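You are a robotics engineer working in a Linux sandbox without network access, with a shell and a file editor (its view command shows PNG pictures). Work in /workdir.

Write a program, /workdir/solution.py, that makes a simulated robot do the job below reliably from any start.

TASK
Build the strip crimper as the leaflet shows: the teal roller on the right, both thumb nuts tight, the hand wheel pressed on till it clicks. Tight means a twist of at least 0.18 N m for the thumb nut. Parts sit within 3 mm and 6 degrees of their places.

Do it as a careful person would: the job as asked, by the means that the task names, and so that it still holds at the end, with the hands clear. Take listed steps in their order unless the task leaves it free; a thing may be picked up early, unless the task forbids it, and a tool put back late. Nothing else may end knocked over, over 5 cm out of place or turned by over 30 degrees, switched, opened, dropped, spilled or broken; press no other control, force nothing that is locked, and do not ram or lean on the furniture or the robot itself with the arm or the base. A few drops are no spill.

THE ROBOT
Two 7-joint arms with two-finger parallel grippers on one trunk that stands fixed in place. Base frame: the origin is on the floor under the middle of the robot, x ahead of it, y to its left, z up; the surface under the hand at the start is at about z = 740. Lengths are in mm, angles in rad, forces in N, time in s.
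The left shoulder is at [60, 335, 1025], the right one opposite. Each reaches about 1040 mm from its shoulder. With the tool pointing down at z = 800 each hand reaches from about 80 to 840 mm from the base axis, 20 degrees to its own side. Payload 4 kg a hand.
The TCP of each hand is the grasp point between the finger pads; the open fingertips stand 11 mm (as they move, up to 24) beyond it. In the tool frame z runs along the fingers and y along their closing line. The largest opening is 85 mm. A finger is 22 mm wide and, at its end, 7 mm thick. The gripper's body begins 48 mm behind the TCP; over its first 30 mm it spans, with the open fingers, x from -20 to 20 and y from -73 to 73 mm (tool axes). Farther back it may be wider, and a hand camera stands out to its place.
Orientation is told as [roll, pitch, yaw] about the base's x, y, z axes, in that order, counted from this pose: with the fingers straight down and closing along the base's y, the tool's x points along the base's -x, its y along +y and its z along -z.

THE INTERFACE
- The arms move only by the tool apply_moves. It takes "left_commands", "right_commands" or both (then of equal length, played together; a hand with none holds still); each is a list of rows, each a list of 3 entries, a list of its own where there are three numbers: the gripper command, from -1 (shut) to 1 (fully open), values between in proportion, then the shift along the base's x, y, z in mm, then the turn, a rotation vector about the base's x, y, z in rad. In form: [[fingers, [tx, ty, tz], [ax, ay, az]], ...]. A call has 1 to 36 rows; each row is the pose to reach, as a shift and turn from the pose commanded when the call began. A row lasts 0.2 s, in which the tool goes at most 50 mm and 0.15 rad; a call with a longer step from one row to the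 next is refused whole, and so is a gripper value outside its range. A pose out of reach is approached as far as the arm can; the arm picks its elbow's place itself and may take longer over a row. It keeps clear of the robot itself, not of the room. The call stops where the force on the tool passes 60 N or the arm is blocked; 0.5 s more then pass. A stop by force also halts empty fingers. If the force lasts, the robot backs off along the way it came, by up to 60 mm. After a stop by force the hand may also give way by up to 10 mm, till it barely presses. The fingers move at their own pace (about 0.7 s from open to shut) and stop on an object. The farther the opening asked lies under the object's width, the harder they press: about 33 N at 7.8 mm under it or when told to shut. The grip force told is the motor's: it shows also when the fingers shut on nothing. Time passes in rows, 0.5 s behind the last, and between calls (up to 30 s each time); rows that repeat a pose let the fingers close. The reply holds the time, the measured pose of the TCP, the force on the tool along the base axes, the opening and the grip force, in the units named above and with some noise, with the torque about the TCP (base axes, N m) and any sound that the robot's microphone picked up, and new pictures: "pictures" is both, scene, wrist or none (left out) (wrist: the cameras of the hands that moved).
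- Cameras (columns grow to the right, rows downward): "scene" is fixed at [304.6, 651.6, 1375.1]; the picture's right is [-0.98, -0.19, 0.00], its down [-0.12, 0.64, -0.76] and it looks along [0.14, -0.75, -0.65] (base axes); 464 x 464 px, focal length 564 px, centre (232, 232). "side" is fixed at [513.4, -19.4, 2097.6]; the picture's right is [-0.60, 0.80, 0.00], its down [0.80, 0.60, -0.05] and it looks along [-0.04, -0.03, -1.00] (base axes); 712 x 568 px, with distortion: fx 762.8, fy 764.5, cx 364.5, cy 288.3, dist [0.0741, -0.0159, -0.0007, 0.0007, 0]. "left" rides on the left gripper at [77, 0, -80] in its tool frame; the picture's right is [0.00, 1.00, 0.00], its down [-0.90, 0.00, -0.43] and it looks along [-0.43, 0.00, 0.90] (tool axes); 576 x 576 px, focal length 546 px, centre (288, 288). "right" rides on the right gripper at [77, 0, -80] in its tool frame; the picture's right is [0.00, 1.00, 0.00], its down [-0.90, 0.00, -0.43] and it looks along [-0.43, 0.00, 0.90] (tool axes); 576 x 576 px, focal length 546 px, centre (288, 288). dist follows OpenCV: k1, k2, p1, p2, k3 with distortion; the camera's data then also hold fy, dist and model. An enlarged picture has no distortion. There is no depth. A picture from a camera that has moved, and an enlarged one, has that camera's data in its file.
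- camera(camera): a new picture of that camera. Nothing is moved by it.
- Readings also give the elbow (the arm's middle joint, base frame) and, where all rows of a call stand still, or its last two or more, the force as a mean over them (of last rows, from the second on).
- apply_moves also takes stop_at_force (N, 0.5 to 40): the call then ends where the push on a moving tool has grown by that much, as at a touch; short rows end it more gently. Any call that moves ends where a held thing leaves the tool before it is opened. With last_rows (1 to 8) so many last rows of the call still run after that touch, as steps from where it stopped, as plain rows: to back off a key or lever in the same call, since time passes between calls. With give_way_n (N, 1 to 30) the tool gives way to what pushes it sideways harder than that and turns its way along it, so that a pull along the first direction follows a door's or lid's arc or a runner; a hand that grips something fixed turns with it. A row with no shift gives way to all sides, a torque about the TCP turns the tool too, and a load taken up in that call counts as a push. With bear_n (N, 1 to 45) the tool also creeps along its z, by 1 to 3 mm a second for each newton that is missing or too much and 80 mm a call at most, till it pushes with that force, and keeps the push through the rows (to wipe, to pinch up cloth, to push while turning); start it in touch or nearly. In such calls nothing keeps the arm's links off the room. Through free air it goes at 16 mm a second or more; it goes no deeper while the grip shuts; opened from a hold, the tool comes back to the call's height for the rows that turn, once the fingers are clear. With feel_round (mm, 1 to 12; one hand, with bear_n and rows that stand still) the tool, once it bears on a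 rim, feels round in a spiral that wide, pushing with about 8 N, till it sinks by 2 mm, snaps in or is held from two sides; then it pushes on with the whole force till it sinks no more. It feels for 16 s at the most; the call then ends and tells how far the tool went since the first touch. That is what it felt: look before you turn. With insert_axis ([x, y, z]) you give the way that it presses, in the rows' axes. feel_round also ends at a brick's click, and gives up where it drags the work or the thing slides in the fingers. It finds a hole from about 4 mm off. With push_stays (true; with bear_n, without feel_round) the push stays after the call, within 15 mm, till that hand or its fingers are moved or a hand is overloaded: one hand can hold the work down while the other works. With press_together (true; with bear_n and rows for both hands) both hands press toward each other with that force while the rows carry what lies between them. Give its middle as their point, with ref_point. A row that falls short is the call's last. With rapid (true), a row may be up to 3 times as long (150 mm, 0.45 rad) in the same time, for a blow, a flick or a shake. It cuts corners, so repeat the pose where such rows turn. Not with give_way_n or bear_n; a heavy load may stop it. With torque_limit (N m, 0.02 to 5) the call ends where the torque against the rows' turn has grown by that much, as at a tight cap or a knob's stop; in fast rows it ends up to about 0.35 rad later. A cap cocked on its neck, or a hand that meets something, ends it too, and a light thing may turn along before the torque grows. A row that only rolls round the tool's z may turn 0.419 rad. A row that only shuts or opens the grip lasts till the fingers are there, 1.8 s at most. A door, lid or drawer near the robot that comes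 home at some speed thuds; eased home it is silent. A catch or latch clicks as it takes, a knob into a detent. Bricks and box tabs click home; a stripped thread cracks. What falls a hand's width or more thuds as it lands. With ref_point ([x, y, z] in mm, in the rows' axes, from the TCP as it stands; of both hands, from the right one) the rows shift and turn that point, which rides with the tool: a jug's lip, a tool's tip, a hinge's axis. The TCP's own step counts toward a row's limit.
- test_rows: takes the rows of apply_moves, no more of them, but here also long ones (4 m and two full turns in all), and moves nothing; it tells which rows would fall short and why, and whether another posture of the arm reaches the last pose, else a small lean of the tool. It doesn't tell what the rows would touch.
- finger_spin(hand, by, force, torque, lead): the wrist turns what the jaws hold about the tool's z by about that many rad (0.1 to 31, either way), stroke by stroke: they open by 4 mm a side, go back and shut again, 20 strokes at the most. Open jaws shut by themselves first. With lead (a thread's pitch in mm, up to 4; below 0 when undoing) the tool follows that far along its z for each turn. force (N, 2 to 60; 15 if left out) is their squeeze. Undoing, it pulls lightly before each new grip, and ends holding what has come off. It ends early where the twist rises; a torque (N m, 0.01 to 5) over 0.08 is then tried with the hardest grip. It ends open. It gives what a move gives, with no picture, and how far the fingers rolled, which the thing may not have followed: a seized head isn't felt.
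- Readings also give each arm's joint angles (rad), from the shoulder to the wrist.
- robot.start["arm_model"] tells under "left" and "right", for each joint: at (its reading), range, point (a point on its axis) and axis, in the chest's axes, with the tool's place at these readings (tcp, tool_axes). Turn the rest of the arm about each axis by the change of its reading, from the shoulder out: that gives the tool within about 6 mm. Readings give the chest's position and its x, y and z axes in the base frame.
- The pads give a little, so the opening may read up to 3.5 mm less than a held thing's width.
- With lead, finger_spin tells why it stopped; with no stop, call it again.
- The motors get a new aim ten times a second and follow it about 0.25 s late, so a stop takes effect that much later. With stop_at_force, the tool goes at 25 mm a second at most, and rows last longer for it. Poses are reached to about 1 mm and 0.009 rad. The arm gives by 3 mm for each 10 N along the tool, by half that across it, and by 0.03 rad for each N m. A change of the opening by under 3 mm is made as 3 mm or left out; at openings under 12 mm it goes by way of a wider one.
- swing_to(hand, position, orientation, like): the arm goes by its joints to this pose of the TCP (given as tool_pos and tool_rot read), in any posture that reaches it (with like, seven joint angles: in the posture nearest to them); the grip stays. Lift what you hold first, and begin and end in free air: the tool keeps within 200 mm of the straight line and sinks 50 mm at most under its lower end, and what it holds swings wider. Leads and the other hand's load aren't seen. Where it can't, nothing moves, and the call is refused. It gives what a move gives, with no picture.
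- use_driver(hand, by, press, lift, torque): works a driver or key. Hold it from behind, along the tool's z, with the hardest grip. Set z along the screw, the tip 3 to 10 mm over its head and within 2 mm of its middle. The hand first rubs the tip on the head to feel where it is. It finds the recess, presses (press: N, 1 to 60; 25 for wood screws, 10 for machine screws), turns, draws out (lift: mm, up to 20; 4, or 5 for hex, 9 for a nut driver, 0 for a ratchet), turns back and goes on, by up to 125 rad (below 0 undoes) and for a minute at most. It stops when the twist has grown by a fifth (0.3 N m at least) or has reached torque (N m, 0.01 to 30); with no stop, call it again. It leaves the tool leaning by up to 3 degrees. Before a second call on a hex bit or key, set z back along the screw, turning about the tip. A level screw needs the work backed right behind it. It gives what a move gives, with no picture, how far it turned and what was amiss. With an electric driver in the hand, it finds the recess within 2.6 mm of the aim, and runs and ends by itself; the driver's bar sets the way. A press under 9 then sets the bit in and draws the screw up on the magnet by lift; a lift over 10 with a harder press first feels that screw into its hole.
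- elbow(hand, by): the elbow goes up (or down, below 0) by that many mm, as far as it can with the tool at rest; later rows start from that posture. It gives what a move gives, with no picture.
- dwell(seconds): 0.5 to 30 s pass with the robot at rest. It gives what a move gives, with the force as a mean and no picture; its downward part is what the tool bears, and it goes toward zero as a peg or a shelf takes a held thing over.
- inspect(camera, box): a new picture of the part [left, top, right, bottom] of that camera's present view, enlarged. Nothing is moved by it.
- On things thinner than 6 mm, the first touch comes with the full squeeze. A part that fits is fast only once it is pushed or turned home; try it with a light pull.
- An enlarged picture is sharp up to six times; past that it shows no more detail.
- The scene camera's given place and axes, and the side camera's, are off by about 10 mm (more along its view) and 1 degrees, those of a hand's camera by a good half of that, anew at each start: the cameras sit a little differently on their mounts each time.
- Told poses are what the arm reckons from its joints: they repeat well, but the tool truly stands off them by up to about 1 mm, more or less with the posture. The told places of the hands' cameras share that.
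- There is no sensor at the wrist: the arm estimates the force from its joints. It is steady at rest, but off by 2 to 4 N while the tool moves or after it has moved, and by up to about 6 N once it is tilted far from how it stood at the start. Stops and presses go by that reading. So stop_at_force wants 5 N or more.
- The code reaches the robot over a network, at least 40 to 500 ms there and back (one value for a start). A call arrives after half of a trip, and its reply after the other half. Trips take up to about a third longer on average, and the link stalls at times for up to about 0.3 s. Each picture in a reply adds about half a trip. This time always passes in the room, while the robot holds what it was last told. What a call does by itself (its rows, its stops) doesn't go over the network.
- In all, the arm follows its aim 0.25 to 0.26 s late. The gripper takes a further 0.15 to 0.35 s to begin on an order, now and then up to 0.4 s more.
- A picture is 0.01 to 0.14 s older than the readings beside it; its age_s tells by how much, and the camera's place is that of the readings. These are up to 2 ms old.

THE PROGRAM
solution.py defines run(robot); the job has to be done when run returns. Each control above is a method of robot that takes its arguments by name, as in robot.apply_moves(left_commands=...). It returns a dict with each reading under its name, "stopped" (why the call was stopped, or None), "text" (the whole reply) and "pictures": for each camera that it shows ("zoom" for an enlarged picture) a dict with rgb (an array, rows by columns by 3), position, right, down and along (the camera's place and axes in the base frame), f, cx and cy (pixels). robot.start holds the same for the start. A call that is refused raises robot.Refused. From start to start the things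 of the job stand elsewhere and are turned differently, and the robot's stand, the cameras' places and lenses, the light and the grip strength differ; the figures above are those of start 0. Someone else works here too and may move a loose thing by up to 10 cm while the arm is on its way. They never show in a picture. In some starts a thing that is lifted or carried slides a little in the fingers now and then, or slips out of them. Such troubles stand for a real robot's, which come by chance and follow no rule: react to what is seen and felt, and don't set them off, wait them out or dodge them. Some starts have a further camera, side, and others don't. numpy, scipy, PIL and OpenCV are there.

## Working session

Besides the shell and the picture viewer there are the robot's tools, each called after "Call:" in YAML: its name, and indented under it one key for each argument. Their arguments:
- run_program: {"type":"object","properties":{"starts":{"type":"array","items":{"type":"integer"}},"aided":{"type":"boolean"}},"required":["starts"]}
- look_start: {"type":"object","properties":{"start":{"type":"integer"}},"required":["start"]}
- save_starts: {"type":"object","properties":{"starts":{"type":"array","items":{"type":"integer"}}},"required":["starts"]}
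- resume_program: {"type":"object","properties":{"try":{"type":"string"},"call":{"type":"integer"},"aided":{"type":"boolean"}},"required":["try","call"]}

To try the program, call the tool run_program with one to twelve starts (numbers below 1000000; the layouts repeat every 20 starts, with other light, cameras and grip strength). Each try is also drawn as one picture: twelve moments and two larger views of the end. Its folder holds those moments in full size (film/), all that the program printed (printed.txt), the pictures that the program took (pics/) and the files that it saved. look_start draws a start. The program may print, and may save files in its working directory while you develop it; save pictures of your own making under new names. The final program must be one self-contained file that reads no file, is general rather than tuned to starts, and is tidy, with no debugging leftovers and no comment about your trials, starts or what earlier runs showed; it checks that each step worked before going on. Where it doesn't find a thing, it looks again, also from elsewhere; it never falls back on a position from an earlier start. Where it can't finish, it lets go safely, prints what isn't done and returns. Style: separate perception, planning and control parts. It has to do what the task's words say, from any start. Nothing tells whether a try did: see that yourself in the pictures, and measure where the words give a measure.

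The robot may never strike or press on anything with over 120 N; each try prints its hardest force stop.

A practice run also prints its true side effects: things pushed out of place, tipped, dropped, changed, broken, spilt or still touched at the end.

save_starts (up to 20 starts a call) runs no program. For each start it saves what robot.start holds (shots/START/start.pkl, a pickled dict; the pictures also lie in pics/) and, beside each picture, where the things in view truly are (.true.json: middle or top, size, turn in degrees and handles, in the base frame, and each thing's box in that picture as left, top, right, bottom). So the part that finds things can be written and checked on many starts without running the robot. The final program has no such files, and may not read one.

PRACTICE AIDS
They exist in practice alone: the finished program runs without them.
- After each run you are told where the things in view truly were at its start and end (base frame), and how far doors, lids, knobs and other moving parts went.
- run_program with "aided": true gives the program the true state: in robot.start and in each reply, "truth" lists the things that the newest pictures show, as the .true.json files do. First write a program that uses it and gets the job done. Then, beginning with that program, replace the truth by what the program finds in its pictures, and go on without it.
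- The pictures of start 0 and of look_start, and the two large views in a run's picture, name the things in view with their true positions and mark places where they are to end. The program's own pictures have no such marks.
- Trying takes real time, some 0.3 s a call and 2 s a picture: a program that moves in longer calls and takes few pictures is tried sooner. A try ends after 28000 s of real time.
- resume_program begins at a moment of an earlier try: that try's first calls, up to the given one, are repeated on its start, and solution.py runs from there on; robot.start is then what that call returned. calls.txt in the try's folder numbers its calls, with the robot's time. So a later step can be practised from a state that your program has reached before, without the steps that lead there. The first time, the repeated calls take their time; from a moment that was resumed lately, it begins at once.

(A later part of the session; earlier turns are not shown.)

```bash
cd /workdir; cat src/i_rig.py src/k_job.py
```

```text
# =============================================================================
# Control: getting about with two arms, and looking round
# =============================================================================

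PARKED = (470, 410, 1040), 0.6, 0
SURVEY_VIEWS = (((380, 50, 1090), 0, 0.3), ((520, 50, 1090), 0, 0), ((520, 220, 1090), 0.2, 0),
                ((380, 220, 1090), 0.2, 0.3), ((380, 370, 1090), 0.5, 0.3), ((520, 370, 1090), 0.5, 0))
SURVEY_OFFSETS = np.array([[0, 0, 0], [-25, -45, -40], [-25, 45, -40], [0, 130, 0], [-60, -80, -70]])
SEARCH_ORDER = ('teal roller', 'plate', 'guide', 'wheel', 'yellow roller', 'nut', 'washer', 'spacer', 'pin')


class Rig:
    """Both arms. One works while the other is parked."""

    def __init__(self, robot, world):
        self.world = world
        self.hands = [Hand(robot, side) for side in ('left', 'right')]
        self.working = min(self.hands, key=lambda hand: abs(hand.pose[1, 3]))

    @property
    def holder(self):
        return next((hand for hand in self.hands if hand.held), None)

    @property
    def clicked(self):
        return any(hand.clicked for hand in self.hands)

    def forget_clicks(self):
        for hand in self.hands:
            hand.clicked = False

    def rise(self, hand):
        goal = lifted(hand.aim, hand.points, hand.safe_height)
        if goal[2, 3] > hand.aim[2, 3] + 1:
            hand.follow(straight(hand.aim, goal, 8 if hand.held else 15), 1)

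    def travel(self, hand, goal):
        """Goes at a safe height to the goal, or to the place above it, with the other hand out of the way."""
        if hand is not self.working:
            self.park(self.working)
            self.working = hand
        self.rise(hand)
        if hand.tangled:
            hand.untangle()
        points, height = hand.points, hand.safe_height
        hand.follow(route(hand.arm, self.world.relief(), hand.aim, hand.roll, lifted(goal, points, height),
                          points, height, 25 if hand.held else 38))

    def park(self, hand):
        self.working = hand
        self.travel(hand, station(hand.arm, *PARKED))


class Scout:
    """Uses the hand cameras to keep the world up to date."""

    def __init__(self, rig, world):
        self.rig, self.world = rig, world
        self.surveys = 0
        self.unaligned = list(rig.hands)
        self.old_spots, self.empty_spots = [], []

    def calibrate(self):
        """Measures how each hand's camera sits on its mount, looking at the fingers against three backgrounds."""
        for hand in sorted(self.rig.hands, key=lambda hand: hand is self.rig.working):
            self.rig.park(hand)
            told_mounts, fits = [], []
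            for tool, opening in zip(thirds_of_a_turn(hand.arm, hand.aim[:3, 3]), (60, 45, 68)):
                self.rig.travel(hand, tool)
                hand.set_opening(opening)
                picture = hand.look(carry(hand.pose, (0, 0, 4)), opening + 50)
                told_mounts.append(inverse(hand.reading) @ picture.tool @ hand.camera.told_mount)
                fits.append(measure_mount(picture, hand.opening))
            mount, score = max(fits, key=lambda fit: fit[1])
            if score < 0.5:
                raise Setback(f'the {hand.side} camera does not show the fingers clearly')
            hand.camera.told_mount, hand.camera.mount = mean_pose(told_mounts), mount
            hand.offsets.clear()
            hand.look()
            self.rig.park(hand)

    def survey(self):
        """Looks over the whole table, each time from other places, and measures the parts not yet known."""
        offset = SURVEY_OFFSETS[self.surveys % len(SURVEY_OFFSETS)]
        self.surveys += 1
        pictures = []
        for hand in sorted(self.rig.hands, key=lambda hand: hand is not self.rig.working):
            self.open_wide(hand)
            own = []
            for place, yaw, pitch in SURVEY_VIEWS:
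                self.rig.travel(hand, station(hand.arm, place + offset, yaw, pitch))
                own.append(hand.look())
                own[-1].screens += hand.load_screens()
            if hand.camera.tint is None:
                hand.camera.tint = table_tint(own)
            pictures += own
        self.map_table(pictures)
        for hand in sorted(self.unaligned, key=lambda hand: hand is not self.rig.working):
            self.align_camera(hand)
            self.map_table(pictures)
        self.take_stock(pictures)

    def align_camera(self, hand):
        """Refines the camera's mount by looking down at a nearby fixture from three sides."""
        world = self.world
        for name in sorted(('roller board', 'frame board', 'base'),
                           key=lambda name: np.linalg.norm(world.fixtures[name][:3, 3] - hand.arm.shoulder))[:2]:
            pose, pictures = world.fixtures[name], []
            for tool in thirds_of_a_turn(hand.arm, np.r_[pose[:2, 3], TABLE + 280]):
                self.rig.travel(hand, tool)
                pictures.append(hand.look())
            if refine_mount(pictures, SHAPES[name], pose, world.screens(pose[:3, 3], 120)):
                break
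        self.unaligned.remove(hand)

    def open_wide(self, hand):
        if not hand.held and hand.opening < 80:
            self.rig.rise(hand)
            hand.set_opening(85)

    def map_table(self, pictures):
        world, known = self.world, [part.triangles for part in self.world.parts()]
        found = {name: settle_flat(pictures, SHAPES[name], [pose], known) for name, pose in world.fixtures.items()}
        if found.get('leaflet', [0])[0] < 0.5:
            for picture in pictures:
                picture.masks = colour_masks(picture)
            found['leaflet'] = find_leaflet(pictures)
        for picture in pictures:
            picture.masks = colour_masks(picture, [Thing('leaflet', found['leaflet'][1]).triangles])
        if len(found) == 1 or min(score for score, _ in found.values()) < 0.5:
            for name, fit in find_slabs(pictures, [part.triangles for part in world.built.values()]).items():
                found[name] = max(found.get(name, fit), fit, key=lambda fit: fit[0])
        for name, (score, pose) in found.items():
            if score < (0.45 if name == 'base' else 0.35):
                raise Setback(f'the {name} was not found')
        for name, (_, pose) in found.items():
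            if name not in world.fixtures or np.linalg.norm((pose - world.fixtures[name])[:2, 3]) > 8:
                world.loose = []
            world.fixtures[name] = pose
        world.bare_table = find_bare_table(pictures)

    def take_stock(self, pictures):
        world = self.world
        for part in list(world.loose):
            showing = [picture for picture in pictures if picture.shows(part.place)]
            if len(showing) > 1 and colour_share(showing, part.kind, part.pose, []) < 0.09:
                self.forget(part)
        for name in SEARCH_ORDER:
            missing = self.missing(name)
            if missing <= 0:
                continue
            places = sightings(pictures, KINDS[name], world.parts(), world.relief())
            places += [(0.25, spot) for other, spot in self.old_spots if other == name][-1:]
            if name == 'pin':
                places += [(1.0, spot) for spot in carry(world.fixtures['roller board'], HOLDER_PLACES)]
            places.sort(key=lambda place: -place[0] * self.trust(name, place[1]))
            for _, spot in places[:missing + 4]:
                if self.missing(name) and not world.near(name, spot, 9) and not self.examine(KINDS[name], spot):
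                    self.doubt(KINDS[name], spot)

    def forget(self, part):
        """Takes a part off the list of those lying about; should it go missing, its old place is worth a look."""
        self.world.loose.remove(part)
        self.old_spots.append((part.name, part.place))

    def doubt(self, kind, spot):
        """Notes that no such part is there, so that other places are tried sooner."""
        self.empty_spots.append((kind.name, spot))

    def trust(self, name, spot):
        return 0.45 ** sum(other == name and np.linalg.norm(spot - where) < 12 for other, where in self.empty_spots)

    def missing(self, name):
        """How many parts of that name are not accounted for."""
        known = [*self.world.parts(), *(hand.held for hand in self.rig.hands if hand.held)]
        return sum(seat.kind.name == name for seat in STEPS) - sum(part.name == name for part in known)

    def close_views(self, spot, size):
        """Enlarged pictures of a spot from two sides."""
        hands = [hand for hand in self.rig.hands if not hand.held]
        hand = min(hands, key=lambda hand: np.linalg.norm(spot - hand.arm.shoulder) - 60 * (hand is self.rig.working))
        self.open_wide(hand)
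        pictures, rays = [], []
        for slant in (0.33, 0.65):
            pose, ray = viewpoint(hand.arm, self.world.relief(), spot, hand.aim, slant, rays)
            if pose is None:
                return []
            self.rig.travel(hand, pose)
            pictures.append(hand.look(spot, size))
            rays.append(ray)
        return pictures

    def examine(self, kind, spot):
        """Measures a part near that spot and notes it as loose; None if there is none."""
        world, pictures = self.world, self.close_views(spot, view_size(kind))
        if not pictures:
            return None
        share, pose = measure_part(pictures, kind, spot, world.screens(spot, 15), world.relief())
        if share < SURE or world.near(kind.name, pose[:3, 3], 4):
            return None
        world.loose.append(Thing(kind.name, settled(kind, pose)))
        return world.loose[-1]

    def locate_base(self, pictures, **options):
        world = self.world
        share, pose = measure_base(pictures, world.base, [part.triangles for part in world.parts()], **options)
        if share < 0.45:
            raise Lost('the base is no longer where it was')
        world.fixtures['base'] = pose
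# =============================================================================
# Control: the job
# =============================================================================

ATTEMPTS = 12
TIGHT_TORQUE, FINAL_TORQUE = 0.21, 0.29
PRESS_FORCES = (30, 39)
FAILED_FITS = (ValueError, IndexError, cv2.error)  # raised where a picture shows nothing to fit


class Job:
    def __init__(self, robot):
        self.world = World()
        self.rig = Rig(robot, self.world)
        self.scout = Scout(self.rig, self.world)
        self.handler = Handler(self.rig, self.scout, self.world)
        self.to_do = list(STEPS)
        self.stale = True

    # ------------------------------------------------------------- putting a part on its seat

    def bring(self, seat):
        """Gets a part onto its seat, setting it down and gripping it anew as often as that takes."""
        for _ in range(7):
            if not self.rig.holder:
                if self.adopt(seat):
                    return
                self.handler.fetch(seat)
            hand = self.rig.holder
            fit = angle_between(hand.held.pose[:3, 2], -Z) < seat.kind.lean + 0.35
            target = self.handler.target_for(hand, seat_targets(self.world, seat, 2.5)) if fit else None
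            if target is None:
                self.handler.set_down(hand)
                continue
            with shunning(hand.arm, target @ inverse(hand.held.pose)):
                if self.mount(hand, seat, heading((inverse(self.world.base) @ target)[:, 0])):
                    return
        raise Setback(f'no good grip on the {seat.kind.name} was found')

    def mount(self, hand, seat, spin):
        """Lowers the held part onto its seat and lets go; false if it has shifted too much for the plan."""
        depth, planned = seat.mouth - seat.floor, hand.held.pose
        low_enough, deepest = seat.catch + seat.slack + 1.5, seat.catch - seat.push / 2

        def tool_at(rise):
            return shifted(self.world.home(seat, spin) @ inverse(hand.held.pose), rise * Z)

        def rise_left():
            return (hand.pose - tool_at(0))[2, 3]

        def views():
            pictures = [self.handler.check_hold(hand), hand.look()]
            for picture in pictures:
                picture.screens += hand.load_screens()
            return pictures

        self.rig.forget_clicks()
        self.rig.travel(hand, tool_at(depth + 10))
        far = views()[1:]
        self.scout.locate_base(far)
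        if (np.linalg.norm(deviation(hand.held.pose, planned), axis=1) > (5, 0.15)).any():
            return False
        for attempt in range(3):
            hand.feel(tool_at(depth + 7), 4, 10)
            hand.play([hand.aim], 1)
            self.scout.locate_base(far + views(), reaches=(1.5, 0.8, 0.5, 0.3))
            hand.play(straight(hand.aim, hand.allowing_for_lag(tool_at(depth + 2.5)), 1.5), 2)
            hand.feel(hand.allowing_for_lag(tool_at(deepest)), force=seat.push)
            if hand.holds() and rise_left() > low_enough:
                hand.feel_round()
                hand.feel(shifted(hand.aim, min(-1, deepest - rise_left()) * Z), force=seat.push)
            if not hand.holds() or rise_left() < low_enough:
                break
            hand.follow(straight(hand.aim, shifted(hand.aim, (depth + 12 - rise_left()) * Z), 3))
            if seat.kind.name == 'teal roller':
                spin += (-1) ** attempt * (attempt + 1) * TOOTH_PITCH / 5
        else:
            self.handler.set_down(hand)
            raise Setback(f'the {seat.label} does not go home')
        hand.let_go()
        self.verify(hand, seat, spin)
        return True

    def verify(self, hand, seat, spin=0.0):
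        """Checks in pictures that a part sits on its seat, and notes it as built in."""
        world, kind = self.world, seat.kind
        world.built.pop(seat.label, None)
        self.rig.rise(hand)
        hand.set_opening(max(hand.opening, 60))
        home = world.home(seat, spin)
        spot, size = home[:3, 3], max(100, view_size(kind))
        pictures = [hand.look(spot, size)]
        for second_look in (False, True):
            if second_look:
                pictures = self.scout.close_views(spot, size) or pictures
                self.scout.locate_base([self.rig.working.look()])
                home = world.home(seat, spin)
            share, pose = measure_built(pictures, kind, home, world.screens(spot, 40), {0, 4, seat.catch})
            if share > SURE and self.note_built(seat, pose):
                return
        if not self.scout.examine(kind, spot) or not self.adopt(seat):
            raise Lost(f'the {seat.label} is not on its seat')

    def note_built(self, seat, pose):
        """Notes a part in that pose as built in, if it is on the seat."""
        kind, local = seat.kind, inverse(self.world.base) @ pose
        if kind.reversible and local[2, 2] < 0:
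            local = local @ frame(axes=turn(np.pi * X))
        offset, spin = (local - seat.pose())[:3, 3], heading(local[:, 0])
        highest = 10 if seat.catch else 2
        if (np.hypot(*offset[:2]) > 3.5 or not -2.5 < offset[2] < highest or angle_between(local[:3, 2], Z) > 0.09
                or kind.period >= np.pi and abs(wrap(spin, kind.period)) > 0.09):
            return False
        self.world.built[seat.label] = Thing(kind.name, seat.pose(spin, offset[2] if seat.catch else 0))
        return True

    def adopt(self, seat):
        """Counts a loose part as built in if it already sits on the seat."""
        for part in self.world.loose:
            if part.kind is seat.kind and self.note_built(seat, part.pose):
                self.world.loose.remove(part)
                return True
        return False

    # ------------------------------------------------------------- making a part fast

    def rise_of(self, seat):
        return (self.world.built[seat.label].pose - seat.pose())[2, 3]

    def stand_over(self, seat, height, opening):
        """Brings a hand over a seated part; gives it, and its pose with the fingertips at that height of the part."""
        def spot():
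            return carry(self.world.home(seat), (0, 0, self.rise_of(seat) + height + fingertip(opening)))

        relief = self.world.relief()
        plans = [(*best_station(hand.arm, relief, spot() + 12 * Z, hand.aim, opening), hand) for hand in self.rig.hands]
        _, tool, hand = min(plans, key=lambda plan: plan[0] + 2 * (plan[2] is not self.rig.working))
        self.rig.travel(hand, shifted(tool, 15 * Z))
        self.scout.locate_base([hand.look()])
        hand.set_opening(opening)
        return hand, hand.allowing_for_lag(frame(spot(), tool[:3, :3]))

    def screw_on(self, seat):
        hand, goal = self.stand_over(seat, -1, 36)
        if not hand.feel(goal, 2):
            raise Setback(f'the fingers met something beside the {seat.label}')
        tight, rise, turns = False, self.rise_of(seat), 0
        for _ in range(6):
            more, tight = hand.spin(2 * np.pi * np.clip(rise + 2 - turns, 1, 4), TIGHT_TORQUE)
            turns += more
            if tight or turns > rise + 3:
                break
            hand.feel(shifted(hand.aim, ((goal - hand.aim)[2, 3] - min(turns, rise)) * Z))
        if tight and turns < rise - 3.5:  # it binds before it is down
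            hand.spin(-5, FINAL_TORQUE)
            tight = False
        elif tight:
            hand.spin(1, FINAL_TORQUE)
        hand.set_opening(36)
        self.verify(hand, seat)
        if not tight or self.rise_of(seat) > 3.2:
            raise Setback(f'the {seat.label} is not screwed tight')

    def press_on(self, seat):
        hand, goal = self.stand_over(seat, seat.kind.height / 2, 0)
        hand.feel(shifted(goal, 3 * Z), 2)
        for force in PRESS_FORCES:
            if not self.rig.clicked:
                hand.feel(shifted(goal, -(self.rise_of(seat) + 16) * Z), 0.9, force)
                hand.follow(straight(hand.aim, shifted(goal, 5 * Z), 3))
        self.verify(hand, seat)
        if self.rise_of(seat) > (2.5 if self.rig.clicked else 0.5):
            raise Setback(f'the {seat.label} has not clicked home')

    # ------------------------------------------------------------- the whole

    def persist(self, label, action, *arguments):
        """Repeats an action until it works, looking round again after anything was lost."""
        for attempt in range(ATTEMPTS):
            try:
                if attempt:
                    self.get_clear()
                return action(*arguments)
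            except (Setback, *FAILED_FITS) as setback:
                print(f'{label}: {setback}')
                self.stale |= isinstance(setback, Lost) or attempt % 2 == 1
        raise Setback(f'giving up on the {label}')

    def get_clear(self):
        hand = self.rig.working
        hand.play([hand.aim], 3)
        if not hand.holds():
            hand.set_opening(min(85, max(hand.opening + 5, 14)))
        self.rig.rise(hand)

    def do_step(self, seat):
        if self.stale or self.scout.missing(seat.kind.name):
            self.scout.survey()
            self.stale = False
        if seat.label not in self.world.built:
            self.bring(seat)
        if seat.kind.name == 'nut':
            self.screw_on(seat)
        elif seat.kind.name == 'wheel':
            self.press_on(seat)

    def build(self):
        while self.to_do:
            self.persist(self.to_do[0].label, self.do_step, self.to_do[0])
            self.to_do.pop(0)

    def finish(self):
        """Sets down what is still held and takes the hands clear."""
        if self.rig.holder:
            self.handler.set_down(self.rig.holder)
        self.rig.park(self.rig.working)


def run(robot):
    job = Job(robot)
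    with suppress(Setback):
        job.persist('cameras', job.scout.calibrate)
        job.build()
    with suppress(Setback):
        job.persist('way out', job.finish)
    print('Not done: ' + ', '.join(seat.label for seat in job.to_do) if job.to_do else 'The crimper is built.')
```

```bash
cd /workdir; cat src/g_planning.py
```

```text
# =============================================================================
# Planning: the world as last seen, grips, viewpoints and routes
# =============================================================================

CARRY_HEIGHT = TABLE + BASE_HEIGHT + NECK_TOP + 14
FREE_HEIGHT = CARRY_HEIGHT + 22
SWING_HEIGHT = TABLE + LEAFLET_RISE
STEEPEST_TILT = 1.02


@dataclass(eq=False)
class Thing:
    name: str
    pose: np.ndarray

    @property
    def kind(self):
        return KINDS[self.name]

    @property
    def place(self):
        return self.pose[:3, 3]

    @property
    def triangles(self):
        return carry(self.pose, SHAPES[self.name].triangles)


class World:
    """What stands where. The poses of built-in parts are kept in the frame of the base."""

    def __init__(self):
        self.fixtures, self.loose, self.built = {}, [], {}
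        self.bare_table = None
        self.reliefs = {}

    @property
    def base(self):
        return self.fixtures['base']

    def parts(self):
        return [*self.loose, *(Thing(part.name, self.base @ part.pose) for part in self.built.values())]

    def things(self, without=None):
        fixtures = [Thing(name, pose) for name, pose in self.fixtures.items()]
        return [thing for thing in fixtures + self.parts() if thing is not without]

    def near(self, name, spot, distance):
        """Whether a part of that name is known within that distance of the spot."""
        return any(part.name == name and np.linalg.norm((part.place - spot)[:2]) < distance for part in self.parts())

    def relief(self, without=None):
        key = np.round([thing.pose[:3] * (100, 100, 100, 2) for thing in self.things(without)]).tobytes()
        if key not in self.reliefs:
            self.reliefs = {**dict(list(self.reliefs.items())[-2:]), key: Relief(self, without)}
        return self.reliefs[key]

    def home(self, seat, spin=0.0):
        """A part's pose at its seat: upright, and straight under the point where it enters."""
        mouth = carry(self.base, (seat.x, seat.y, seat.mouth))
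        return frame(mouth + (seat.pose()[2, 3] - seat.mouth) * Z, turn((heading(self.base[:, 0]) + spin) * Z))

    def screens(self, spot, reach, without=None):
        """The triangles of the things that may hide something within that reach of the spot."""
        found = [thing.triangles for thing in self.things(without)]
        return [triangles for triangles in found
                if (np.maximum(triangles.min((0, 1)) - spot, spot - triangles.max((0, 1)))[:2] < reach).all()]


class Relief:
    """The height of everything on the table, also widened by several margins."""

    PLAN, WALL = Plan(1), 2000

    def __init__(self, world, without=None):
        heights = np.full(self.PLAN.shape, TABLE, np.float32)
        triangles = [thing.triangles for thing in world.things(without) if thing.name != 'leaflet']
        triangles = np.vstack([np.zeros((0, 3, 3)), *triangles])
        tops, corners = triangles[..., 2].max(1), np.rint(16 * (triangles[..., :2] - self.PLAN.CORNER)).astype(np.int32)
        for index in tops.argsort():
            cv2.fillConvexPoly(heights, corners[index, :, ::-1].copy(), max(float(tops[index]), TABLE), shift=4)
        if 'leaflet' in world.fixtures:
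            (x, y), to_leaflet = self.PLAN.lines(), np.float32(inverse(world.fixtures['leaflet']))
            across, behind = (row[0] * x + row[1] * y + row[3] for row in to_leaflet[:2])
            sheet = TABLE + behind * LEAFLET_RISE / LEAFLET_RUN
            heights = np.where(abs(across) < LEAFLET_WIDTH / 2 + 5, np.maximum(heights, sheet), heights)
            heights[(behind > LEAFLET_RUN + 10) | (y < world.bare_table[:, 1].min())] = self.WALL
        self.layers = {0: heights}

    def gaps(self, points, margin):
        """How high the points stand above whatever lies within that margin of them."""
        if margin not in self.layers:
            form = cv2.MORPH_ELLIPSE if margin < 9 else cv2.MORPH_RECT
            self.layers[margin] = cv2.dilate(self.layers[0], cv2.getStructuringElement(form, (2 * margin + 1,) * 2))
        return points[..., 2] - self.layers[margin][self.PLAN.cells(points)]

    def meeting(self, eye, ray, height):
        """The first point of a downward ray that comes within that height of what is under it."""
        points = eye + np.outer(np.arange(TABLE + 120, TABLE - 2, -2) - eye[2], ray / min(ray[2], -1e-3))
        return points[(self.gaps(points, 0) < height + 1).argmax()]

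    def hides(self, points, eye):
        """Which points lie behind something as seen from eye."""
        return np.any([self.gaps(points + way * unit(eye - points), 0) < 0 for way in range(4, 70, 5)], 0)

    def crowding(self, tool, opening, width):
        """The cost of how near the hand comes to things there; infinite if it would touch."""
        fingers, body = (carry(tool, points) for points in gripper_points(opening, width))
        if self.gaps(fingers, 1).min() < 0.25 or self.gaps(body, 4).min() < 3:
            return np.inf
        return (2.0 * (self.gaps(fingers, 4).min() < 0.25) + 0.7 * (self.gaps(fingers, 8).min() < 0.25)
                + 2.0 * (self.gaps(body, 10).min() < 8))

    def resting(self, part):
        """The part's pose at the height where it rests on what is under it, if that is near its measured one."""
        gap = np.percentile(self.gaps(carry(part.pose, part.kind.shape.points), 0), 4)
        return shifted(part.pose, -gap * Z) if abs(gap) < 2.5 else part.pose


@dataclass
class Grip:
    pose: np.ndarray  # of the tool, in the part's frame
    width: float
    opening: float
    cost: float


def spread(length, spacing, most):
    """An odd number of values, evenly spread over that length round zero."""
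    half = min(int(length / 2 / spacing), most)
    return np.arange(-half, half + 1) * length / 2 / max(half, 1)


@cache
def face_holds(length, breadth, width):
    """Tool poses that hold a pair of faces, in their frame (y across them, z along them), and a cost for each."""
    leans = np.outer((0, 0.15, 0.3, 0.45, 0.6, 0.79, 0.96, 1.2, np.pi / 2, 1.95, 2.18, 2.36, 2.55, 2.9, np.pi), (-1, 1))
    lean, x, z, aside, depth = (axis.ravel() for axis in np.meshgrid(
        leans.ravel()[1:-1], spread(0.7 * breadth, 6, 3), spread(0.6 * length, 5, 2), (0, -4, 4, -8, 8), (2.5, 5, 9)))
    poses, offsets = np.tile(np.eye(4), (len(lean), 1, 1)), np.c_[aside, 0 * x, depth - fingertip(width)]
    poses[:, :3, :3] = turn(np.outer(lean, Y)) @ DOWN
    poses[:, :3, 3] = np.c_[x, 0 * x, z] + np.einsum('nij,nj->ni', poses[:, :3, :3], offsets)
    return poses, 3 + 0.07 * aside ** 2 + abs(x) / 12


def face_points(face, breadth, length):
    return carry(face, np.stack(np.meshgrid(spread(breadth, 1.5, 30), 0, spread(length, 0.8, 10)), -1).reshape(-1, 3))


@cache
def grip_table(kind):
    """For each pair of faces of a kind: their distance, points on them, tool poses that hold them, and costs."""
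    rows, length = [], np.ptp(kind.band)
    for yaw, width, breadth, cost in kind.sides:
        face = frame(np.mean(kind.band) * Z, turn(yaw * Z))
        poses, costs = face_holds(length, breadth, width)
        plain = [frame((kind.tip + fingertip(width)) * Z, tool_axes(yaw))]
        plain += [frame(axes=turn(np.pi * X)) @ plain[0]] * kind.reversible
        rows.append((width, face_points(face, breadth, length), np.vstack([plain, face @ poses]),
                     cost + np.r_[np.zeros(len(plain)), costs]))
    for side in (-1, 1):
        face = frame(axes=turn(side * np.pi / 2 * X))
        poses, costs = face_holds(*kind.ends[::-1], kind.height)
        rows.append((kind.height, face_points(face, *kind.ends), face @ poses, costs + 3))
    return rows


def looseness(tools, width, contact):
    """For each tool pose, the cost of how little of a face's points lies between the pads."""
    def extremes(values):
        return np.where(held, values, 99).min(1), np.where(held, values, -99).max(1)

    offsets = contact - tools[:, None, :3, 3]
    across, along = (np.einsum('nkj,nj->nk', offsets, tools[:, :3, axis]) for axis in (0, 2))
    depth = fingertip(width) - along
    held = (depth > 0.4) & (abs(across) < 10.5) & (abs(across) - depth < 7.6)
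    (left, right), (shallow, deep) = extremes(across), extremes(depth)
    share = np.hypot(right - left, deep - shallow) / min(np.linalg.norm(np.ptp(contact, axis=0)), 14)
    costs = 4 * np.maximum(1 - share, 0) + 1.2 * np.maximum(4.5 - deep, 0)
    return np.where((deep > 2.2) & (share > 0.45), costs, np.inf)


def effort(arm, tools):
    """The cost of the arm's posture at each tool pose."""
    tilt = np.arccos(np.clip(-tools[:, 2, 2], -1, 1))
    costs = np.full(len(tools), np.inf)
    upright = tilt < STEEPEST_TILT
    if upright.any():
        poses = tools[upright]
        strain = np.maximum(arm.strain(poses), arm.strain(frame(80 * Z) @ poses))
        costs[upright] = 3 * strain + 0.25 * abs(arm.posture(poses)[4]) + 2 * tilt[upright] ** 2
    for pose, penalty in arm.failed_poses:
        near = np.linalg.norm(tools[:, :3, 3] - pose[:3, 3], axis=1) < 25
        costs += penalty * (near & ((tools[:, :3, :3] * pose[:3, :3]).sum((1, 2)) > 1 + 2 * np.cos(0.5)))
    return costs


def best_target(arm, relief, hold, width, targets):
    """Of the (cost, pose) pairs that `targets` gives, the cheapest at which a tool at `hold` on the part can let go."""
    targets = targets(hold, width)
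    tools = np.array([pose for _, pose in targets]).reshape(-1, 4, 4) @ hold
    costs = effort(arm, tools) + [cost for cost, _ in targets]
    best = np.inf, None
    for index in costs.argsort()[:80]:
        if costs[index] >= best[0]:
            break
        cost = costs[index] + relief.crowding(tools[index], width + 7, width)
        if cost < best[0]:
            best = cost, targets[index][1]
    return best


def possible_grips(arm, relief, part, greatest_lean):
    """Grips on a part, each raised as far as the fingertips need to clear what is under them."""
    kind, pose = part.kind, relief.resting(part)
    for width, contact, holds, costs in grip_table(kind):
        leans = np.arccos(np.clip(abs(holds[:, 2, 2]) if kind.reversible else -holds[:, 2, 2], -1, 1))
        tools = pose @ holds
        slant = abs(tools[:, 2, 1])
        usable = (leans < greatest_lean + 0.01) & (slant < 0.45) & (tools[:, 2, 2] < -np.cos(STEEPEST_TILT))
        if not usable.any():
            continue
        tools, costs = tools[usable], (costs + leans + 10 * slant)[usable] + effort(arm, tools[usable])
        for spare, extra in ((13, 0), (7, 1), (4, 3)):
            fingers = gripper_points(width + spare, width)[0] @ tools[:, :3, :3].transpose(0, 2, 1)
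            lifts = np.maximum(0.5 - relief.gaps(fingers + tools[:, None, :3, 3], 1).min(1), 0)
            raised = tools.copy()
            raised[:, 2, 3] += lifts
            totals = costs + extra + np.minimum(0.5 * lifts, 1.5) + looseness(raised, width, carry(pose, contact))
            for hold, total in zip(inverse(pose) @ raised[np.isfinite(totals)], totals[np.isfinite(totals)]):
                yield Grip(hold, width, width + spare, total)


def best_grip(arm, relief, part, targets, greatest_lean=np.pi):
    """The cheapest grip that can both take the part and set it at one of the targets, or None."""
    kind, pose = part.kind, relief.resting(part)
    best, placing = None, defaultdict(dict)
    for grip in sorted(possible_grips(arm, relief, part, greatest_lean), key=lambda grip: grip.cost):
        bound = best.cost if best else np.inf
        if grip.cost >= bound:
            break
        hold, tool = upended(kind, grip.pose), pose @ grip.pose
        alike = placing[(grip.width, *hold[2 * (kind.period <= np.pi):3, :3].round(2).ravel())]
        place = tuple(inverse(hold)[:3, 3].round())
        if grip.cost + alike.get(place, 0 if len(alike) < 8 else np.inf) >= bound:
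            continue
        grip.cost += max(relief.crowding(tool @ frame(-back * Z), grip.opening, grip.width) for back in (0, 20))
        if grip.cost < bound:
            if place not in alike:
                alike[place] = best_target(arm, relief, hold, grip.width, targets)[0]
            grip.cost += alike[place]
            best = grip if grip.cost < bound else best
    return best


def upended(kind, tool):
    """A tool pose in the part's frame, told from the nearer end if the part is alike at both ends."""
    return frame(axes=turn(np.pi * X)) @ tool if kind.reversible and tool[2, 2] > 0 else tool


def seat_targets(world, seat, leeway=0.0):
    """For any hold, the poses in which a part may be let go at its seat."""
    kind, phase = seat.kind, 0.0
    if kind.name == 'teal roller':
        phase = TOOTH_PITCH / 2 - heading(world.built['yellow roller'].pose[:, 0])
    period = kind.period or np.pi / 12
    targets = [(5 * extra, world.base @ seat.pose(spin, seat.catch + seat.slack + extra))
               for spin in phase + period * np.arange(round(2 * np.pi / period)) for extra in {0, leeway}]
    return lambda hold, width: targets


def free_spots(world, relief, arm, kind, near):
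    """Level spots with room for a part, well within the arm's reach, each with a cost."""
    room = 20 + 10 * int(kind.radius / 10)
    table = np.c_[world.bare_table, np.full(len(world.bare_table), TABLE)]
    table = table[(table[:, 0] > table[:, 0].min() + 60 + room) & (abs(table[:, 1]) < 450)]
    steps = np.arange(room - 100, 101 - room, 10)
    cork = np.stack(np.meshgrid(steps, steps, [8]), -1).reshape(-1, 3)
    spots = np.vstack([table, *(carry(world.fixtures[name], cork) for name in ('roller board', 'frame board'))])
    spots = spots[relief.gaps(spots, room) > -1]
    reach = np.linalg.norm((spots - arm.shoulder)[:, :2], axis=1)
    costs = (np.linalg.norm((spots - near)[:, :2], axis=1) / 150 + ((reach - 440) / 90) ** 2
             + 1.5 * (relief.gaps(spots, 60) < -12) + 1.5 * (relief.gaps(spots, 110) < -70))
    chosen = []
    for index in costs.argsort():
        if len(chosen) < 6 and all(np.linalg.norm(spots[index] - other) > 60 for _, other in chosen):
            chosen.append((costs[index], spots[index]))
    return chosen


def table_targets(world, relief, arm, kind, near):
    """For any hold, poses to set a part down in: best upright, else on its side, upside down or as it is held."""
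    spots = free_spots(world, relief, arm, kind, near)

    def targets(hold, width):
        closing, fingers = unit(hold[:3, 1] * (1, 1, 0)), carry(hold, gripper_points(width + 7, width)[0])
        yaws = np.arange(16) * np.pi / 8
        ways = [(0, np.eye(3), yaws), (30, turn(np.pi * X), yaws[::2]), (45, DOWN @ hold[:3, :3].T, yaws[::2])]
        if kind.height > 10 and abs(hold[2, 1]) < 0.5:
            ways += [(15, np.array([Z, side, np.cross(Z, side)]), np.pi / 2 + np.array([0, np.pi]))
                     for side in (closing, -closing)]
        found = []
        for way_cost, axes, yaws in ways:
            height = -(kind.shape.points @ axes[2]).min()
            drop = max(0, 0.4 - (fingers @ axes[2]).min() - height)
            found += [(way_cost + cost + 2.5 * drop, frame(spot + (height + drop) * Z, rotation @ axes))
                      for cost, spot in spots for rotation in turn(np.outer(yaws + heading(spot - arm.shoulder), Z))]
        return found
    return targets


def best_station(arm, relief, spot, now, opening):
    """The cost and the pose for the tool pointing straight down with its TCP at that spot."""
    tools = np.array([frame(spot, tool_axes(yaw)) for yaw in np.arange(24) * np.pi / 12])
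    costs = effort(arm, tools) + 0.3 * np.arccos(np.clip(tools[:, :3, 0] @ now[:3, 0], -1, 1))
    costs += [relief.crowding(tool, opening, opening) for tool in tools]
    return costs.min(), tools[costs.argmin()]


def station(arm, place, yaw, pitch):
    """A tool pose that is given for the left arm, mirrored if this is the right one."""
    return frame(np.array(place) * (1, arm.outward, 1), tool_axes(arm.outward * yaw, pitch * Y))


def thirds_of_a_turn(arm, spot):
    """Three poses of the tool pointing down at that spot, evenly spread round its axis."""
    tools = np.array([frame(spot, tool_axes(yaw)) for yaw in np.arange(24) * np.pi / 12])
    tools = tools[effort(arm, tools).reshape(3, 8).sum(0).argmin()::8]
    return tools[arm.posture(tools)[4].argsort()]


@cache
def view_table():
    """Tool poses that show the origin from close by, with the ray to it and a cost."""
    rows = []
    for tilt in (0 * X, 0.3 * X, -0.3 * X, 0.3 * Y, -0.3 * Y):
        for yaw in np.arange(16) * np.pi / 8:
            axes = tool_axes(yaw, tilt)
            for ahead, aside in ((0.25, -0.2), (0.25, 0.2), (0.7, -0.25), (0.7, 0.25)):
                ray = axes @ unit([-ahead, aside, 1])
                rows.append((frame(-255 * ray - axes @ CAMERA_MOUNT[:3, 3], axes), ray, 3 * np.linalg.norm(tilt)))
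    return [np.array(column) for column in zip(*rows)]


def viewpoint(arm, relief, spot, now, slant, earlier):
    """A tool pose for a look at the spot, about `slant` off the vertical and unlike the earlier rays."""
    poses, rays, costs = view_table()
    poses = frame(spot) @ poses
    swing = np.arccos(np.clip(poses[:, :3, 0] @ now[:3, 0], -1, 1))
    costs = costs + effort(arm, poses) + 0.6 * swing + 5 * abs(np.arccos(-rays[:, 2]) - slant)
    costs += 3 * (relief.gaps(spot + 10 * Z - np.arange(25, 200, 5)[:, None, None] * rays, 4).min(0) < 0)
    for ray in earlier:
        costs += 6 * (rays @ ray > np.cos(0.45))
    for index in costs.argsort():
        points = carry(poses[index], np.vstack(gripper_points(85, 85)))
        if np.isfinite(costs[index]) and points[:, 2].min() > FREE_HEIGHT and relief.gaps(points, 15).min() > 10:
            return poses[index], rays[index]
    return None, None


def lifted(tool, points, height):
    """The tool pose raised so far that these points of it are above that height."""
    return shifted(tool, max(0, height - carry(tool, points)[:, 2].min()) * Z)


def route(arm, relief, start, roll, goal, points, height, pace):
    """Poses from start to goal, both at a safe height; drawn back toward the shoulder where need be."""
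    ways = []
    for back in (0, 60, 130):
        ends = [shifted(pose, back * unit((arm.shoulder - pose[:3, 3]) * (1, 1, 0))
                        * (np.hypot(*(pose[:3, 3] - arm.shoulder)[:2]) > 300 + back)) for pose in (start, goal)]
        way = list(arm.sweep(*ends, roll, pace))
        if back:
            way = [*straight(start, ends[0], pace), *way, *straight(ends[1], goal, pace)]
        way = [lifted(pose, points, height) for pose in way]
        ways.append((min(5, min(relief.gaps(carry(pose, points), 4).min() for pose in way)), way))
        if ways[-1][0] == 5:
            break
    return max(ways, key=lambda entry: entry[0])[1]
```

```bash
cd /workdir; cat dev/t48.py; cat dev/lib.py; cat dev/sub.py; cat dev/x_log.py; cat dev/x_drop.py; cat dev/lg.sh
```

```text
from lib import *
for run,dn,sn in (('40','d021','s020'),('42','d022','s020'),('42','d034','s033'),('40','d017','s003'),('42','d016','s003')):
    d=dbg(glob.glob('/workdir/runs/024_start%s/%s*.pkl'%(run,dn))[0]); st,w,_=state(sorted(glob.glob('/workdir/runs/024_start%s/state_*.pkl'%run),key=lambda f:int(f.split('_')[-1][:-4]))[1])
    w.loose=[p for p in w.loose if np.linalg.norm(p.place-d['start'])>20]; rel=w.relief(); k=KINDS['pin']; pics=d['pics']
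    print(run,dn,d['start'],d['pose'][:3,3])
    _sup=supported
    import lib
    def sup(kind,pose,relief):
        pts=carry(pose,kind.shape.surface[0]); r=_sup(kind,pose,relief)
        print('   ',pose[:3,3].round(1),'tilt %.0f'%np.degrees(angle_between(pose[:3,2],Z)),r,np.percentile(relief.gaps(pts,0),35).round(1),np.round(evidence(pics,k,pose,d['screens']),2),'%.2f'%colour_share(pics,k,pose,d['screens'])); return r
    lib.supported=sup
    best_fits(pics,k,d['start'],postures(k,(0,180)),d['screens'],rel)
    lib.supported=_sup
    hp=min(carry(w.fixtures['roller board'],HOLDER_PLACES),key=lambda s:np.linalg.norm(s-d['start']))
    print('  from holder',hp,measure_part(pics,k,hp,d['screens'],rel)[0],' chosen',np.round(evidence(pics,k,d['pose'],d['screens']),2),colour_share(pics,k,d['pose'],d['screens']))
import os; os.environ['OMP_NUM_THREADS']=os.environ['OPENBLAS_NUM_THREADS']='1'
import glob,pickle,sys,os,json
_g=globals()
for _f in sorted(glob.glob('/workdir/src/*.py')):
    exec(compile(open(_f).read(),_f,'exec'),_g)
sys.path.insert(0,'/workdir/dev')
from mont import mont
np.set_printoptions(precision=3,suppress=True,linewidth=200)
def draw(pic,items,k=1,screens=()):
    im=cv2.resize(pic.rgb[:,:,::-1].copy(),None,fx=k,fy=k,interpolation=cv2.INTER_CUBIC)
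    for shape,pose in items:
        idx=shape.visible_edges(pose,pic.eye,[*pic.screens,*screens])
        for u in (pic.project(carry(pose,shape.points[idx]))+.5)*k-.5:
            if abs(u).max()<1e4: cv2.circle(im,tuple(int(round(v*16)) for v in u),12,(255,0,255),-1,cv2.LINE_AA,4)
    return im
def unlog(l):
    if 'tool' not in l: l=dict(l,tool=l['told']@inverse(CAMERA_MOUNT),mount=CAMERA_MOUNT@l['fix'])
    c=Camera(l['mount']); c.tint=l.get('tint'); t=l['tool']@l['mount']
    p=Picture(dict(rgb=cv2.imdecode(l['jpg'],1),position=t[:3,3],right=t[:3,0],down=t[:3,1],along=t[:3,2],f=l['f'],cx=l['c'][0],cy=l['c'][1]),c)
    p.screens=[s.astype(float) for s in l['screens']]; return p
NAMES={'axle pin':'pin','thick washer':'washer','short fluted roller':"yellow roller",'necked fluted roller':"teal roller",'slotted strip guide':'guide','spacer':'spacer','top plate':'plate','thumb nut':'nut','hand wheel':'wheel','crimper base':'base'}
def dbg(f):
    d=pickle.load(open(f,'rb'))
    d['pics']=[unlog(l) for l in d['pics']]; d['screens']=[s.astype(float) for s in d['screens']]; d['file']=f
    return d
def world(st):
    w=World(); w.fixtures=st['fixtures']; w.loose=[Thing(*p) for p in st['loose']]; w.built={k:Thing(*p) for k,p in st['built'].items()}; w.bare_table=st['bare']; return w
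def state(f):
    st=pickle.load(open(f,'rb')); w=World(); w.fixtures=st['fixtures']; w.loose=[Thing(*p) for p in st['loose']]; w.built={k:Thing(*p) for k,p in st['built'].items()}; w.bare_table=st['bare']
    arms=[Arm(st['start']['arm_model'][s],np.array([0,0,1025])) for s in('left','right')] if 'start' in st else None
    return st,w,arms
def sub(p,*pairs):
    p='/workdir/'+p; s=open(p).read()
    for a,b in pairs:
        assert a in s,(p,a)
        s=s.replace(a,b)
    open(p,'w').write(s)
def between(p,a,b,new):
    p='/workdir/'+p; s=open(p).read()
    i=s.index(a); j=s.index(b,i) if b else len(s)
    open(p,'w').write(s[:i]+new+s[j:])
import pickle as _pk, time as _time, traceback as _tb, os as _os
np.set_printoptions(precision=2,suppress=True,linewidth=220)
_LOG=open('log.txt','w'); _S=dict(calls=0,n=0,t=0,truth=[],job=None)
def L(*a):
    print('[%d %.0fs]'%(_S['calls'],_S['t']),*a,file=_LOG,flush=True)
class Spy:
    def __init__(s,robot): s.robot=robot; s.start=robot.start; s.Refused=robot.Refused
    def __getattr__(s,n):
        def f(**k):
            r=getattr(s.robot,n)(**k); _S['calls']+=1; _S['t']=r.get('t',_S['t']); _S['truth']=r.get('truth') or _S['truth']
            extra=[l for l in r['text'].split('\n') if not l.startswith(('t:','left_','right_','chest','left joints','right joints','picture','stopped','stops so','truth'))and l.strip() and '.png' not in l]
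            opts={a:b for a,b in k.items() if not a.endswith('commands')}
            if n not in('camera','inspect') and (r.get('stopped') or extra or n=='finger_spin' or 'bear_n' in k):
                h=k.get('hand') or ('left' if 'left_commands' in k else 'right')
                L('   ',n,opts,'|',(r.get('stopped')or'')[:(70 if 'as much as was asked' in (r.get('stopped')or'') else 400)],'|',extra,'F',r.get(h+'_wrist_force'),'T',r.get(h+'_torque'),'P',r.get(h+'_tool_pos'),'w',r.get(h+'_opening'))
            return r
        return f
def _draw(pic,shape,pose,screens=()):
    im=pic.rgb[:,:,::-1].copy()
    idx=shape.visible_edges(pose,pic.eye,[*pic.screens,*screens])
    for u in pic.project(carry(pose,shape.points[idx])):
        if abs(u).max()<1e4: cv2.circle(im,tuple(int(round(v*16)) for v in u),14,(255,0,255),-1,cv2.LINE_AA,4)
    return im
def _save(tag,pics,shape,pose,screens,data):
    _S['n']+=1; name='d%03d_%s'%(_S['n'],tag.replace(' ','-'))
    cv2.imwrite(name+'.jpg',np.hstack([_draw(p,shape,pose,screens) for p in pics]),[cv2.IMWRITE_JPEG_QUALITY,88])
    _pk.dump(dict(pics=[dict(jpg=cv2.imencode('.jpg',p.rgb,[cv2.IMWRITE_JPEG_QUALITY,96])[1],tool=p.tool,f=p.focal,c=p.centre+.5,mount=p.camera.mount,screens=[s.astype(np.float32) for s in p.screens],tint=p.camera.tint) for p in pics],pose=pose,screens=[s.astype(np.float32) for s in screens],**data),open(name+'.pkl','wb'))
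    return name[:4]
def _wrap(name,after):
    f=globals()[name]
    def g(*a,**k):
        t=_time.process_time(); r=f(*a,**k); after(r,_time.process_time()-t,*a,**k); return r
    globals()[name]=g
def _tilt(p): return round(np.degrees(angle_between(p[:3,2],Z)),1)
_NAMES={'axle pin':'pin','thick washer':'washer','short fluted roller':"yellow roller",'necked fluted roller':"teal roller",'slotted strip guide':'guide','spacer':'spacer','top plate':'plate','thumb nut':'nut','hand wheel':'wheel','crimper base':'base'}
def _err(name,pose):
    T=[t for t in _S['truth'] if _NAMES.get(t['name'])==name]
    if not T: return ''
    t=min(T,key=lambda t:np.linalg.norm(pose[:3,3]-t['centre']))
    return 'ERR %s truetilt %s'%((pose[:3,3]-t['centre']).round(1),t.get('tilt'))
_D=[1,1,1,57,57,57]
def _dev(a,b): return (deviation(a,b).ravel()*_D).round(1)
_wrap('measure_part',lambda r,t,pics,kind,spot,screens,rel:L(_save('part_'+kind.name,pics,kind.shape,r[1],screens,dict(kind=kind.name,start=spot)),'part',kind.name,'%.2f'%r[0],r[1][:3,3].round(1),'tilt',_tilt(r[1]),_err(kind.name,r[1])))
_wrap('confirm_part',lambda r,t,pics,kind,pose,screens,rel:L(_save('confirm_'+kind.name,pics,kind.shape,r[1],screens,dict(kind=kind.name,start=pose)),'confirm',kind.name,'%.2f'%r[0],_dev(r[1],pose),_err(kind.name,r[1])))
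_wrap('measure_held',lambda r,t,pic,kind,exp:L(_save('held_'+kind.name,[pic],kind.shape,pic.tool@r[1],(),dict(kind=kind.name,start=exp)),'held',kind.name,'%.2f'%r[0],r[1][:3,3].round(1),'d',_dev(r[1],exp),_err(kind.name,pic.tool@r[1]),'SLID' if (np.linalg.norm(deviation(r[1],exp),axis=1)>(1.5,.03)).any() else ''))
_wrap('measure_base',lambda r,t,pics,pose,screens,**k:L(_save('base',pics,SHAPES['base'],r[1],screens,dict(start=pose)),'base','%.2f'%r[0],r[1][:3,3].round(1),'d',_dev(r[1],pose)))
_wrap('measure_built',lambda r,t,pics,kind,home,screens,rises:L(_save('built_'+kind.name,pics,kind.shape,r[1],screens,dict(kind=kind.name,start=home)),'built',kind.name,'%.2f'%r[0],'d',_dev(r[1],home),_err(kind.name,r[1])))
_wrap('measure_mount',lambda r,t,p,o:L('mount %.2f'%r[1],o,_dev(r[0],CAMERA_MOUNT)))
_wrap('sightings',lambda r,t,p,k,kn,rel:L('sightings',k.name,[(round(float(m),2),*s[:2].round().astype(int).tolist()) for m,s in sorted(r,key=lambda e:-e[0])[:6]]))
_wrap('refine_mount',lambda r,t,p,*a:L('refined',r,'mount',_dev(p[0].camera.mount,CAMERA_MOUNT),'told',_dev(p[0].camera.told_mount,CAMERA_MOUNT)))
_wrap('settle_flat',lambda r,t,p,*a:len(p)==1 and L('  flat %.2f'%r[0],r[1][:2,3].round(2)))
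def _method(cls,name,before=None,after=None):
    f=getattr(cls,name)
    def g(*a,**k):
        if before: before(*a,**k)
        r=f(*a,**k)
        if after: after(r,*a,**k)
        return r
    setattr(cls,name,g)
def _world(w): return dict(fixtures=dict(w.fixtures),loose=[(p.name,p.pose) for p in w.loose],built={k:(p.name,p.pose) for k,p in w.built.items()},bare=w.bare_table)
def _state(job,seat):
    import resource; L('=====',seat.label,'rss',resource.getrusage(resource.RUSAGE_SELF).ru_maxrss//1024); _S['job']=job; rig=job.rig
    _pk.dump(dict(**_world(job.world),start={k:v for k,v in rig.hands[0].robot.start.items() if k in('arm_model','pictures')},to_do=len(job.to_do),stale=job.stale,surveys=job.scout.surveys,
      working=rig.working.side,hands=[dict(cam=dict(h.camera.__dict__),offsets=h.offsets,fingers=h.fingers,aim=h.aim,width=h.width,held=h.held and (h.held.name,h.held.pose),reply={k:v for k,v in h.reply.items() if k not in('pictures','truth')}) for h in rig.hands]),open('state_%d.pkl'%_S['calls'],'wb'))
def _survey(sc,pics):
    _S['n']+=1; L('SURVEY s%03d'%_S['n'])
    _pk.dump(dict(**_world(sc.world),screens=[],pics=[dict(jpg=cv2.imencode('.jpg',p.rgb,[cv2.IMWRITE_JPEG_QUALITY,97])[1],tool=p.tool,f=p.focal,c=p.centre+.5,mount=p.camera.mount,screens=[s.astype(np.float32) for s in p.screens],tint=p.camera.tint) for p in pics]),open('s%03d.pkl'%_S['n'],'wb'))
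_method(Scout,'map_table',_survey,lambda r,sc,p:L('fixtures',[(n,v[:2,3].round().tolist(),round(np.degrees(heading(v[:,0])))) for n,v in sc.world.fixtures.items()]))
_method(Job,'do_step',_state)
_method(Handler,'pick',lambda j,h,p,g:L('pick',h.side,p.name,p.place.round(),'cost %.1f open %.0f'%(g.cost,g.opening),'yaw,tilt',(lambda y,t:(round(y,2),t.round(2)))(*yaw_and_tilt((p.pose@g.pose)[:3,:3]))))
_method(Handler,'set_down',lambda j,h:L('SET_DOWN'))
_method(Handler,'target_for',after=lambda r,j,h,t:L('target',None if r is None else (r[:3,3].round(),_tilt(r))))
_method(Hand,'take',after=lambda r,h,p,w:L('take',r,h.opening,w))
def _mount(j,h,seat,spin): _S['m']=(j,seat,spin)
_method(Job,'mount',_mount)
def _where(h):
    if _S.get('m') and h.held and h.held.kind is _S['m'][1].kind:
        j,seat,spin=_S['m']; d=_dev(h.pose@h.held.pose,j.world.home(seat,spin))
        return d if np.hypot(*d[:2])<10 else None
_method(Hand,'feel',after=lambda r,h,*a,**k:_where(h) is not None and L('feel',r,'off home',_where(h)))
_print=print
def print(*a,**k):
    if 'file' in k or str(a[0]).startswith(('Not done','The crimper','Traceback','giving')) or 'File "' in str(a[0]): _print(*a,**k)
    if 'file' not in k: L('PRINT',*a)
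_run=run
def run(robot):
    try:
        if not globals().get('RESUME'): return _run(Spy(robot))
        st=_pk.load(open(RESUME,'rb')); spy=Spy(robot); _S['calls']=int(RESUME.split('_')[-1][:-4])
        spy.start={**st['hands'][0]['reply'],**st['hands'][1]['reply'],**st['start']}
        job=Job(spy); w=job.world; w.fixtures=st['fixtures']; w.loose=[Thing(*p) for p in st['loose']]; w.built={k:Thing(*p) for k,p in st['built'].items()}; w.bare_table=st['bare']
        job.to_do=list(STEPS[-st.get('to_do',14-len(w.built)):]); job.stale=st.get('stale',False); job.scout.surveys=st.get('surveys',1); job.scout.unaligned=[]; _S['job']=job
        for h,d in zip(job.rig.hands,st['hands']):
            h.__dict__.update(d); h.camera.__dict__.update(d['cam'] if 'cam' in d else dict(told_mount=CAMERA_MOUNT,mount=CAMERA_MOUNT@d['mount_error'],tint=d['tint'])); h.held=d['held'] and Thing(*d['held']); h.read(d['reply'])
            if h.side==st['working']: job.rig.working=h
        resumed(job)
    except Exception:
        print(_tb.format_exc()[-900:])
def resumed(job):
    try: job.build()
    except Setback as s: print(s.args[0])
    job.finish(); print('Not done %d'%len(job.to_do))
# practice only: lets go of carried parts now and then, to exercise the recovery
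_rng=None; _DROPS=dict(n=0,last={}); DROP_P=0.3; DROP_MAX=5
_follow=Hand.follow
def _dropping(hand,poses,rest=2):
    global _rng
    if _rng is None: _rng=np.random.default_rng(int(abs(hand.robot.start['left_tool_pos'][0]*10+hand.camera.mount[0,3]*1000)))
    poses=list(poses)
    if hand.held and len(poses)>=5 and _DROPS['n']<DROP_MAX and not _DROPS['last'].get(hand.held.name) and _rng.random()<DROP_P/2:
        k=int(_rng.integers(2,len(poses)-1)); _DROPS['n']+=1; _DROPS['last'][hand.held.name]=1
        _follow(hand,poses[:k],0)
        hand.fingers=float(np.interp(hand.width+9,OPENINGS,FINGER_COMMANDS)); hand.play(poses[k:k+3],1)
        L('DROPPED',hand.held.name,'at',carry(hand.pose,hand.held.place).round())
        raise Setback('test drop')
    return _follow(hand,poses,rest)
Hand.follow=_dropping
#!/bin/bash
# usage: lg.sh run_dir from_pattern nlines
sed -e 's/stopped in row \([0-9]*\) ([a-z]* hand): the force on the tool changed[^|]*|/F@\1 |/' -e 's/apply_moves //' -e "s/{'stop_at_force': \([0-9]*\)}/saf\1/" -e 's/ | \[\] / /' -e 's/  */ /g' /workdir/runs/$1/log.txt | grep -A${3:-40} -m1 -- "$2" | cut -c1-${4:-260}
```

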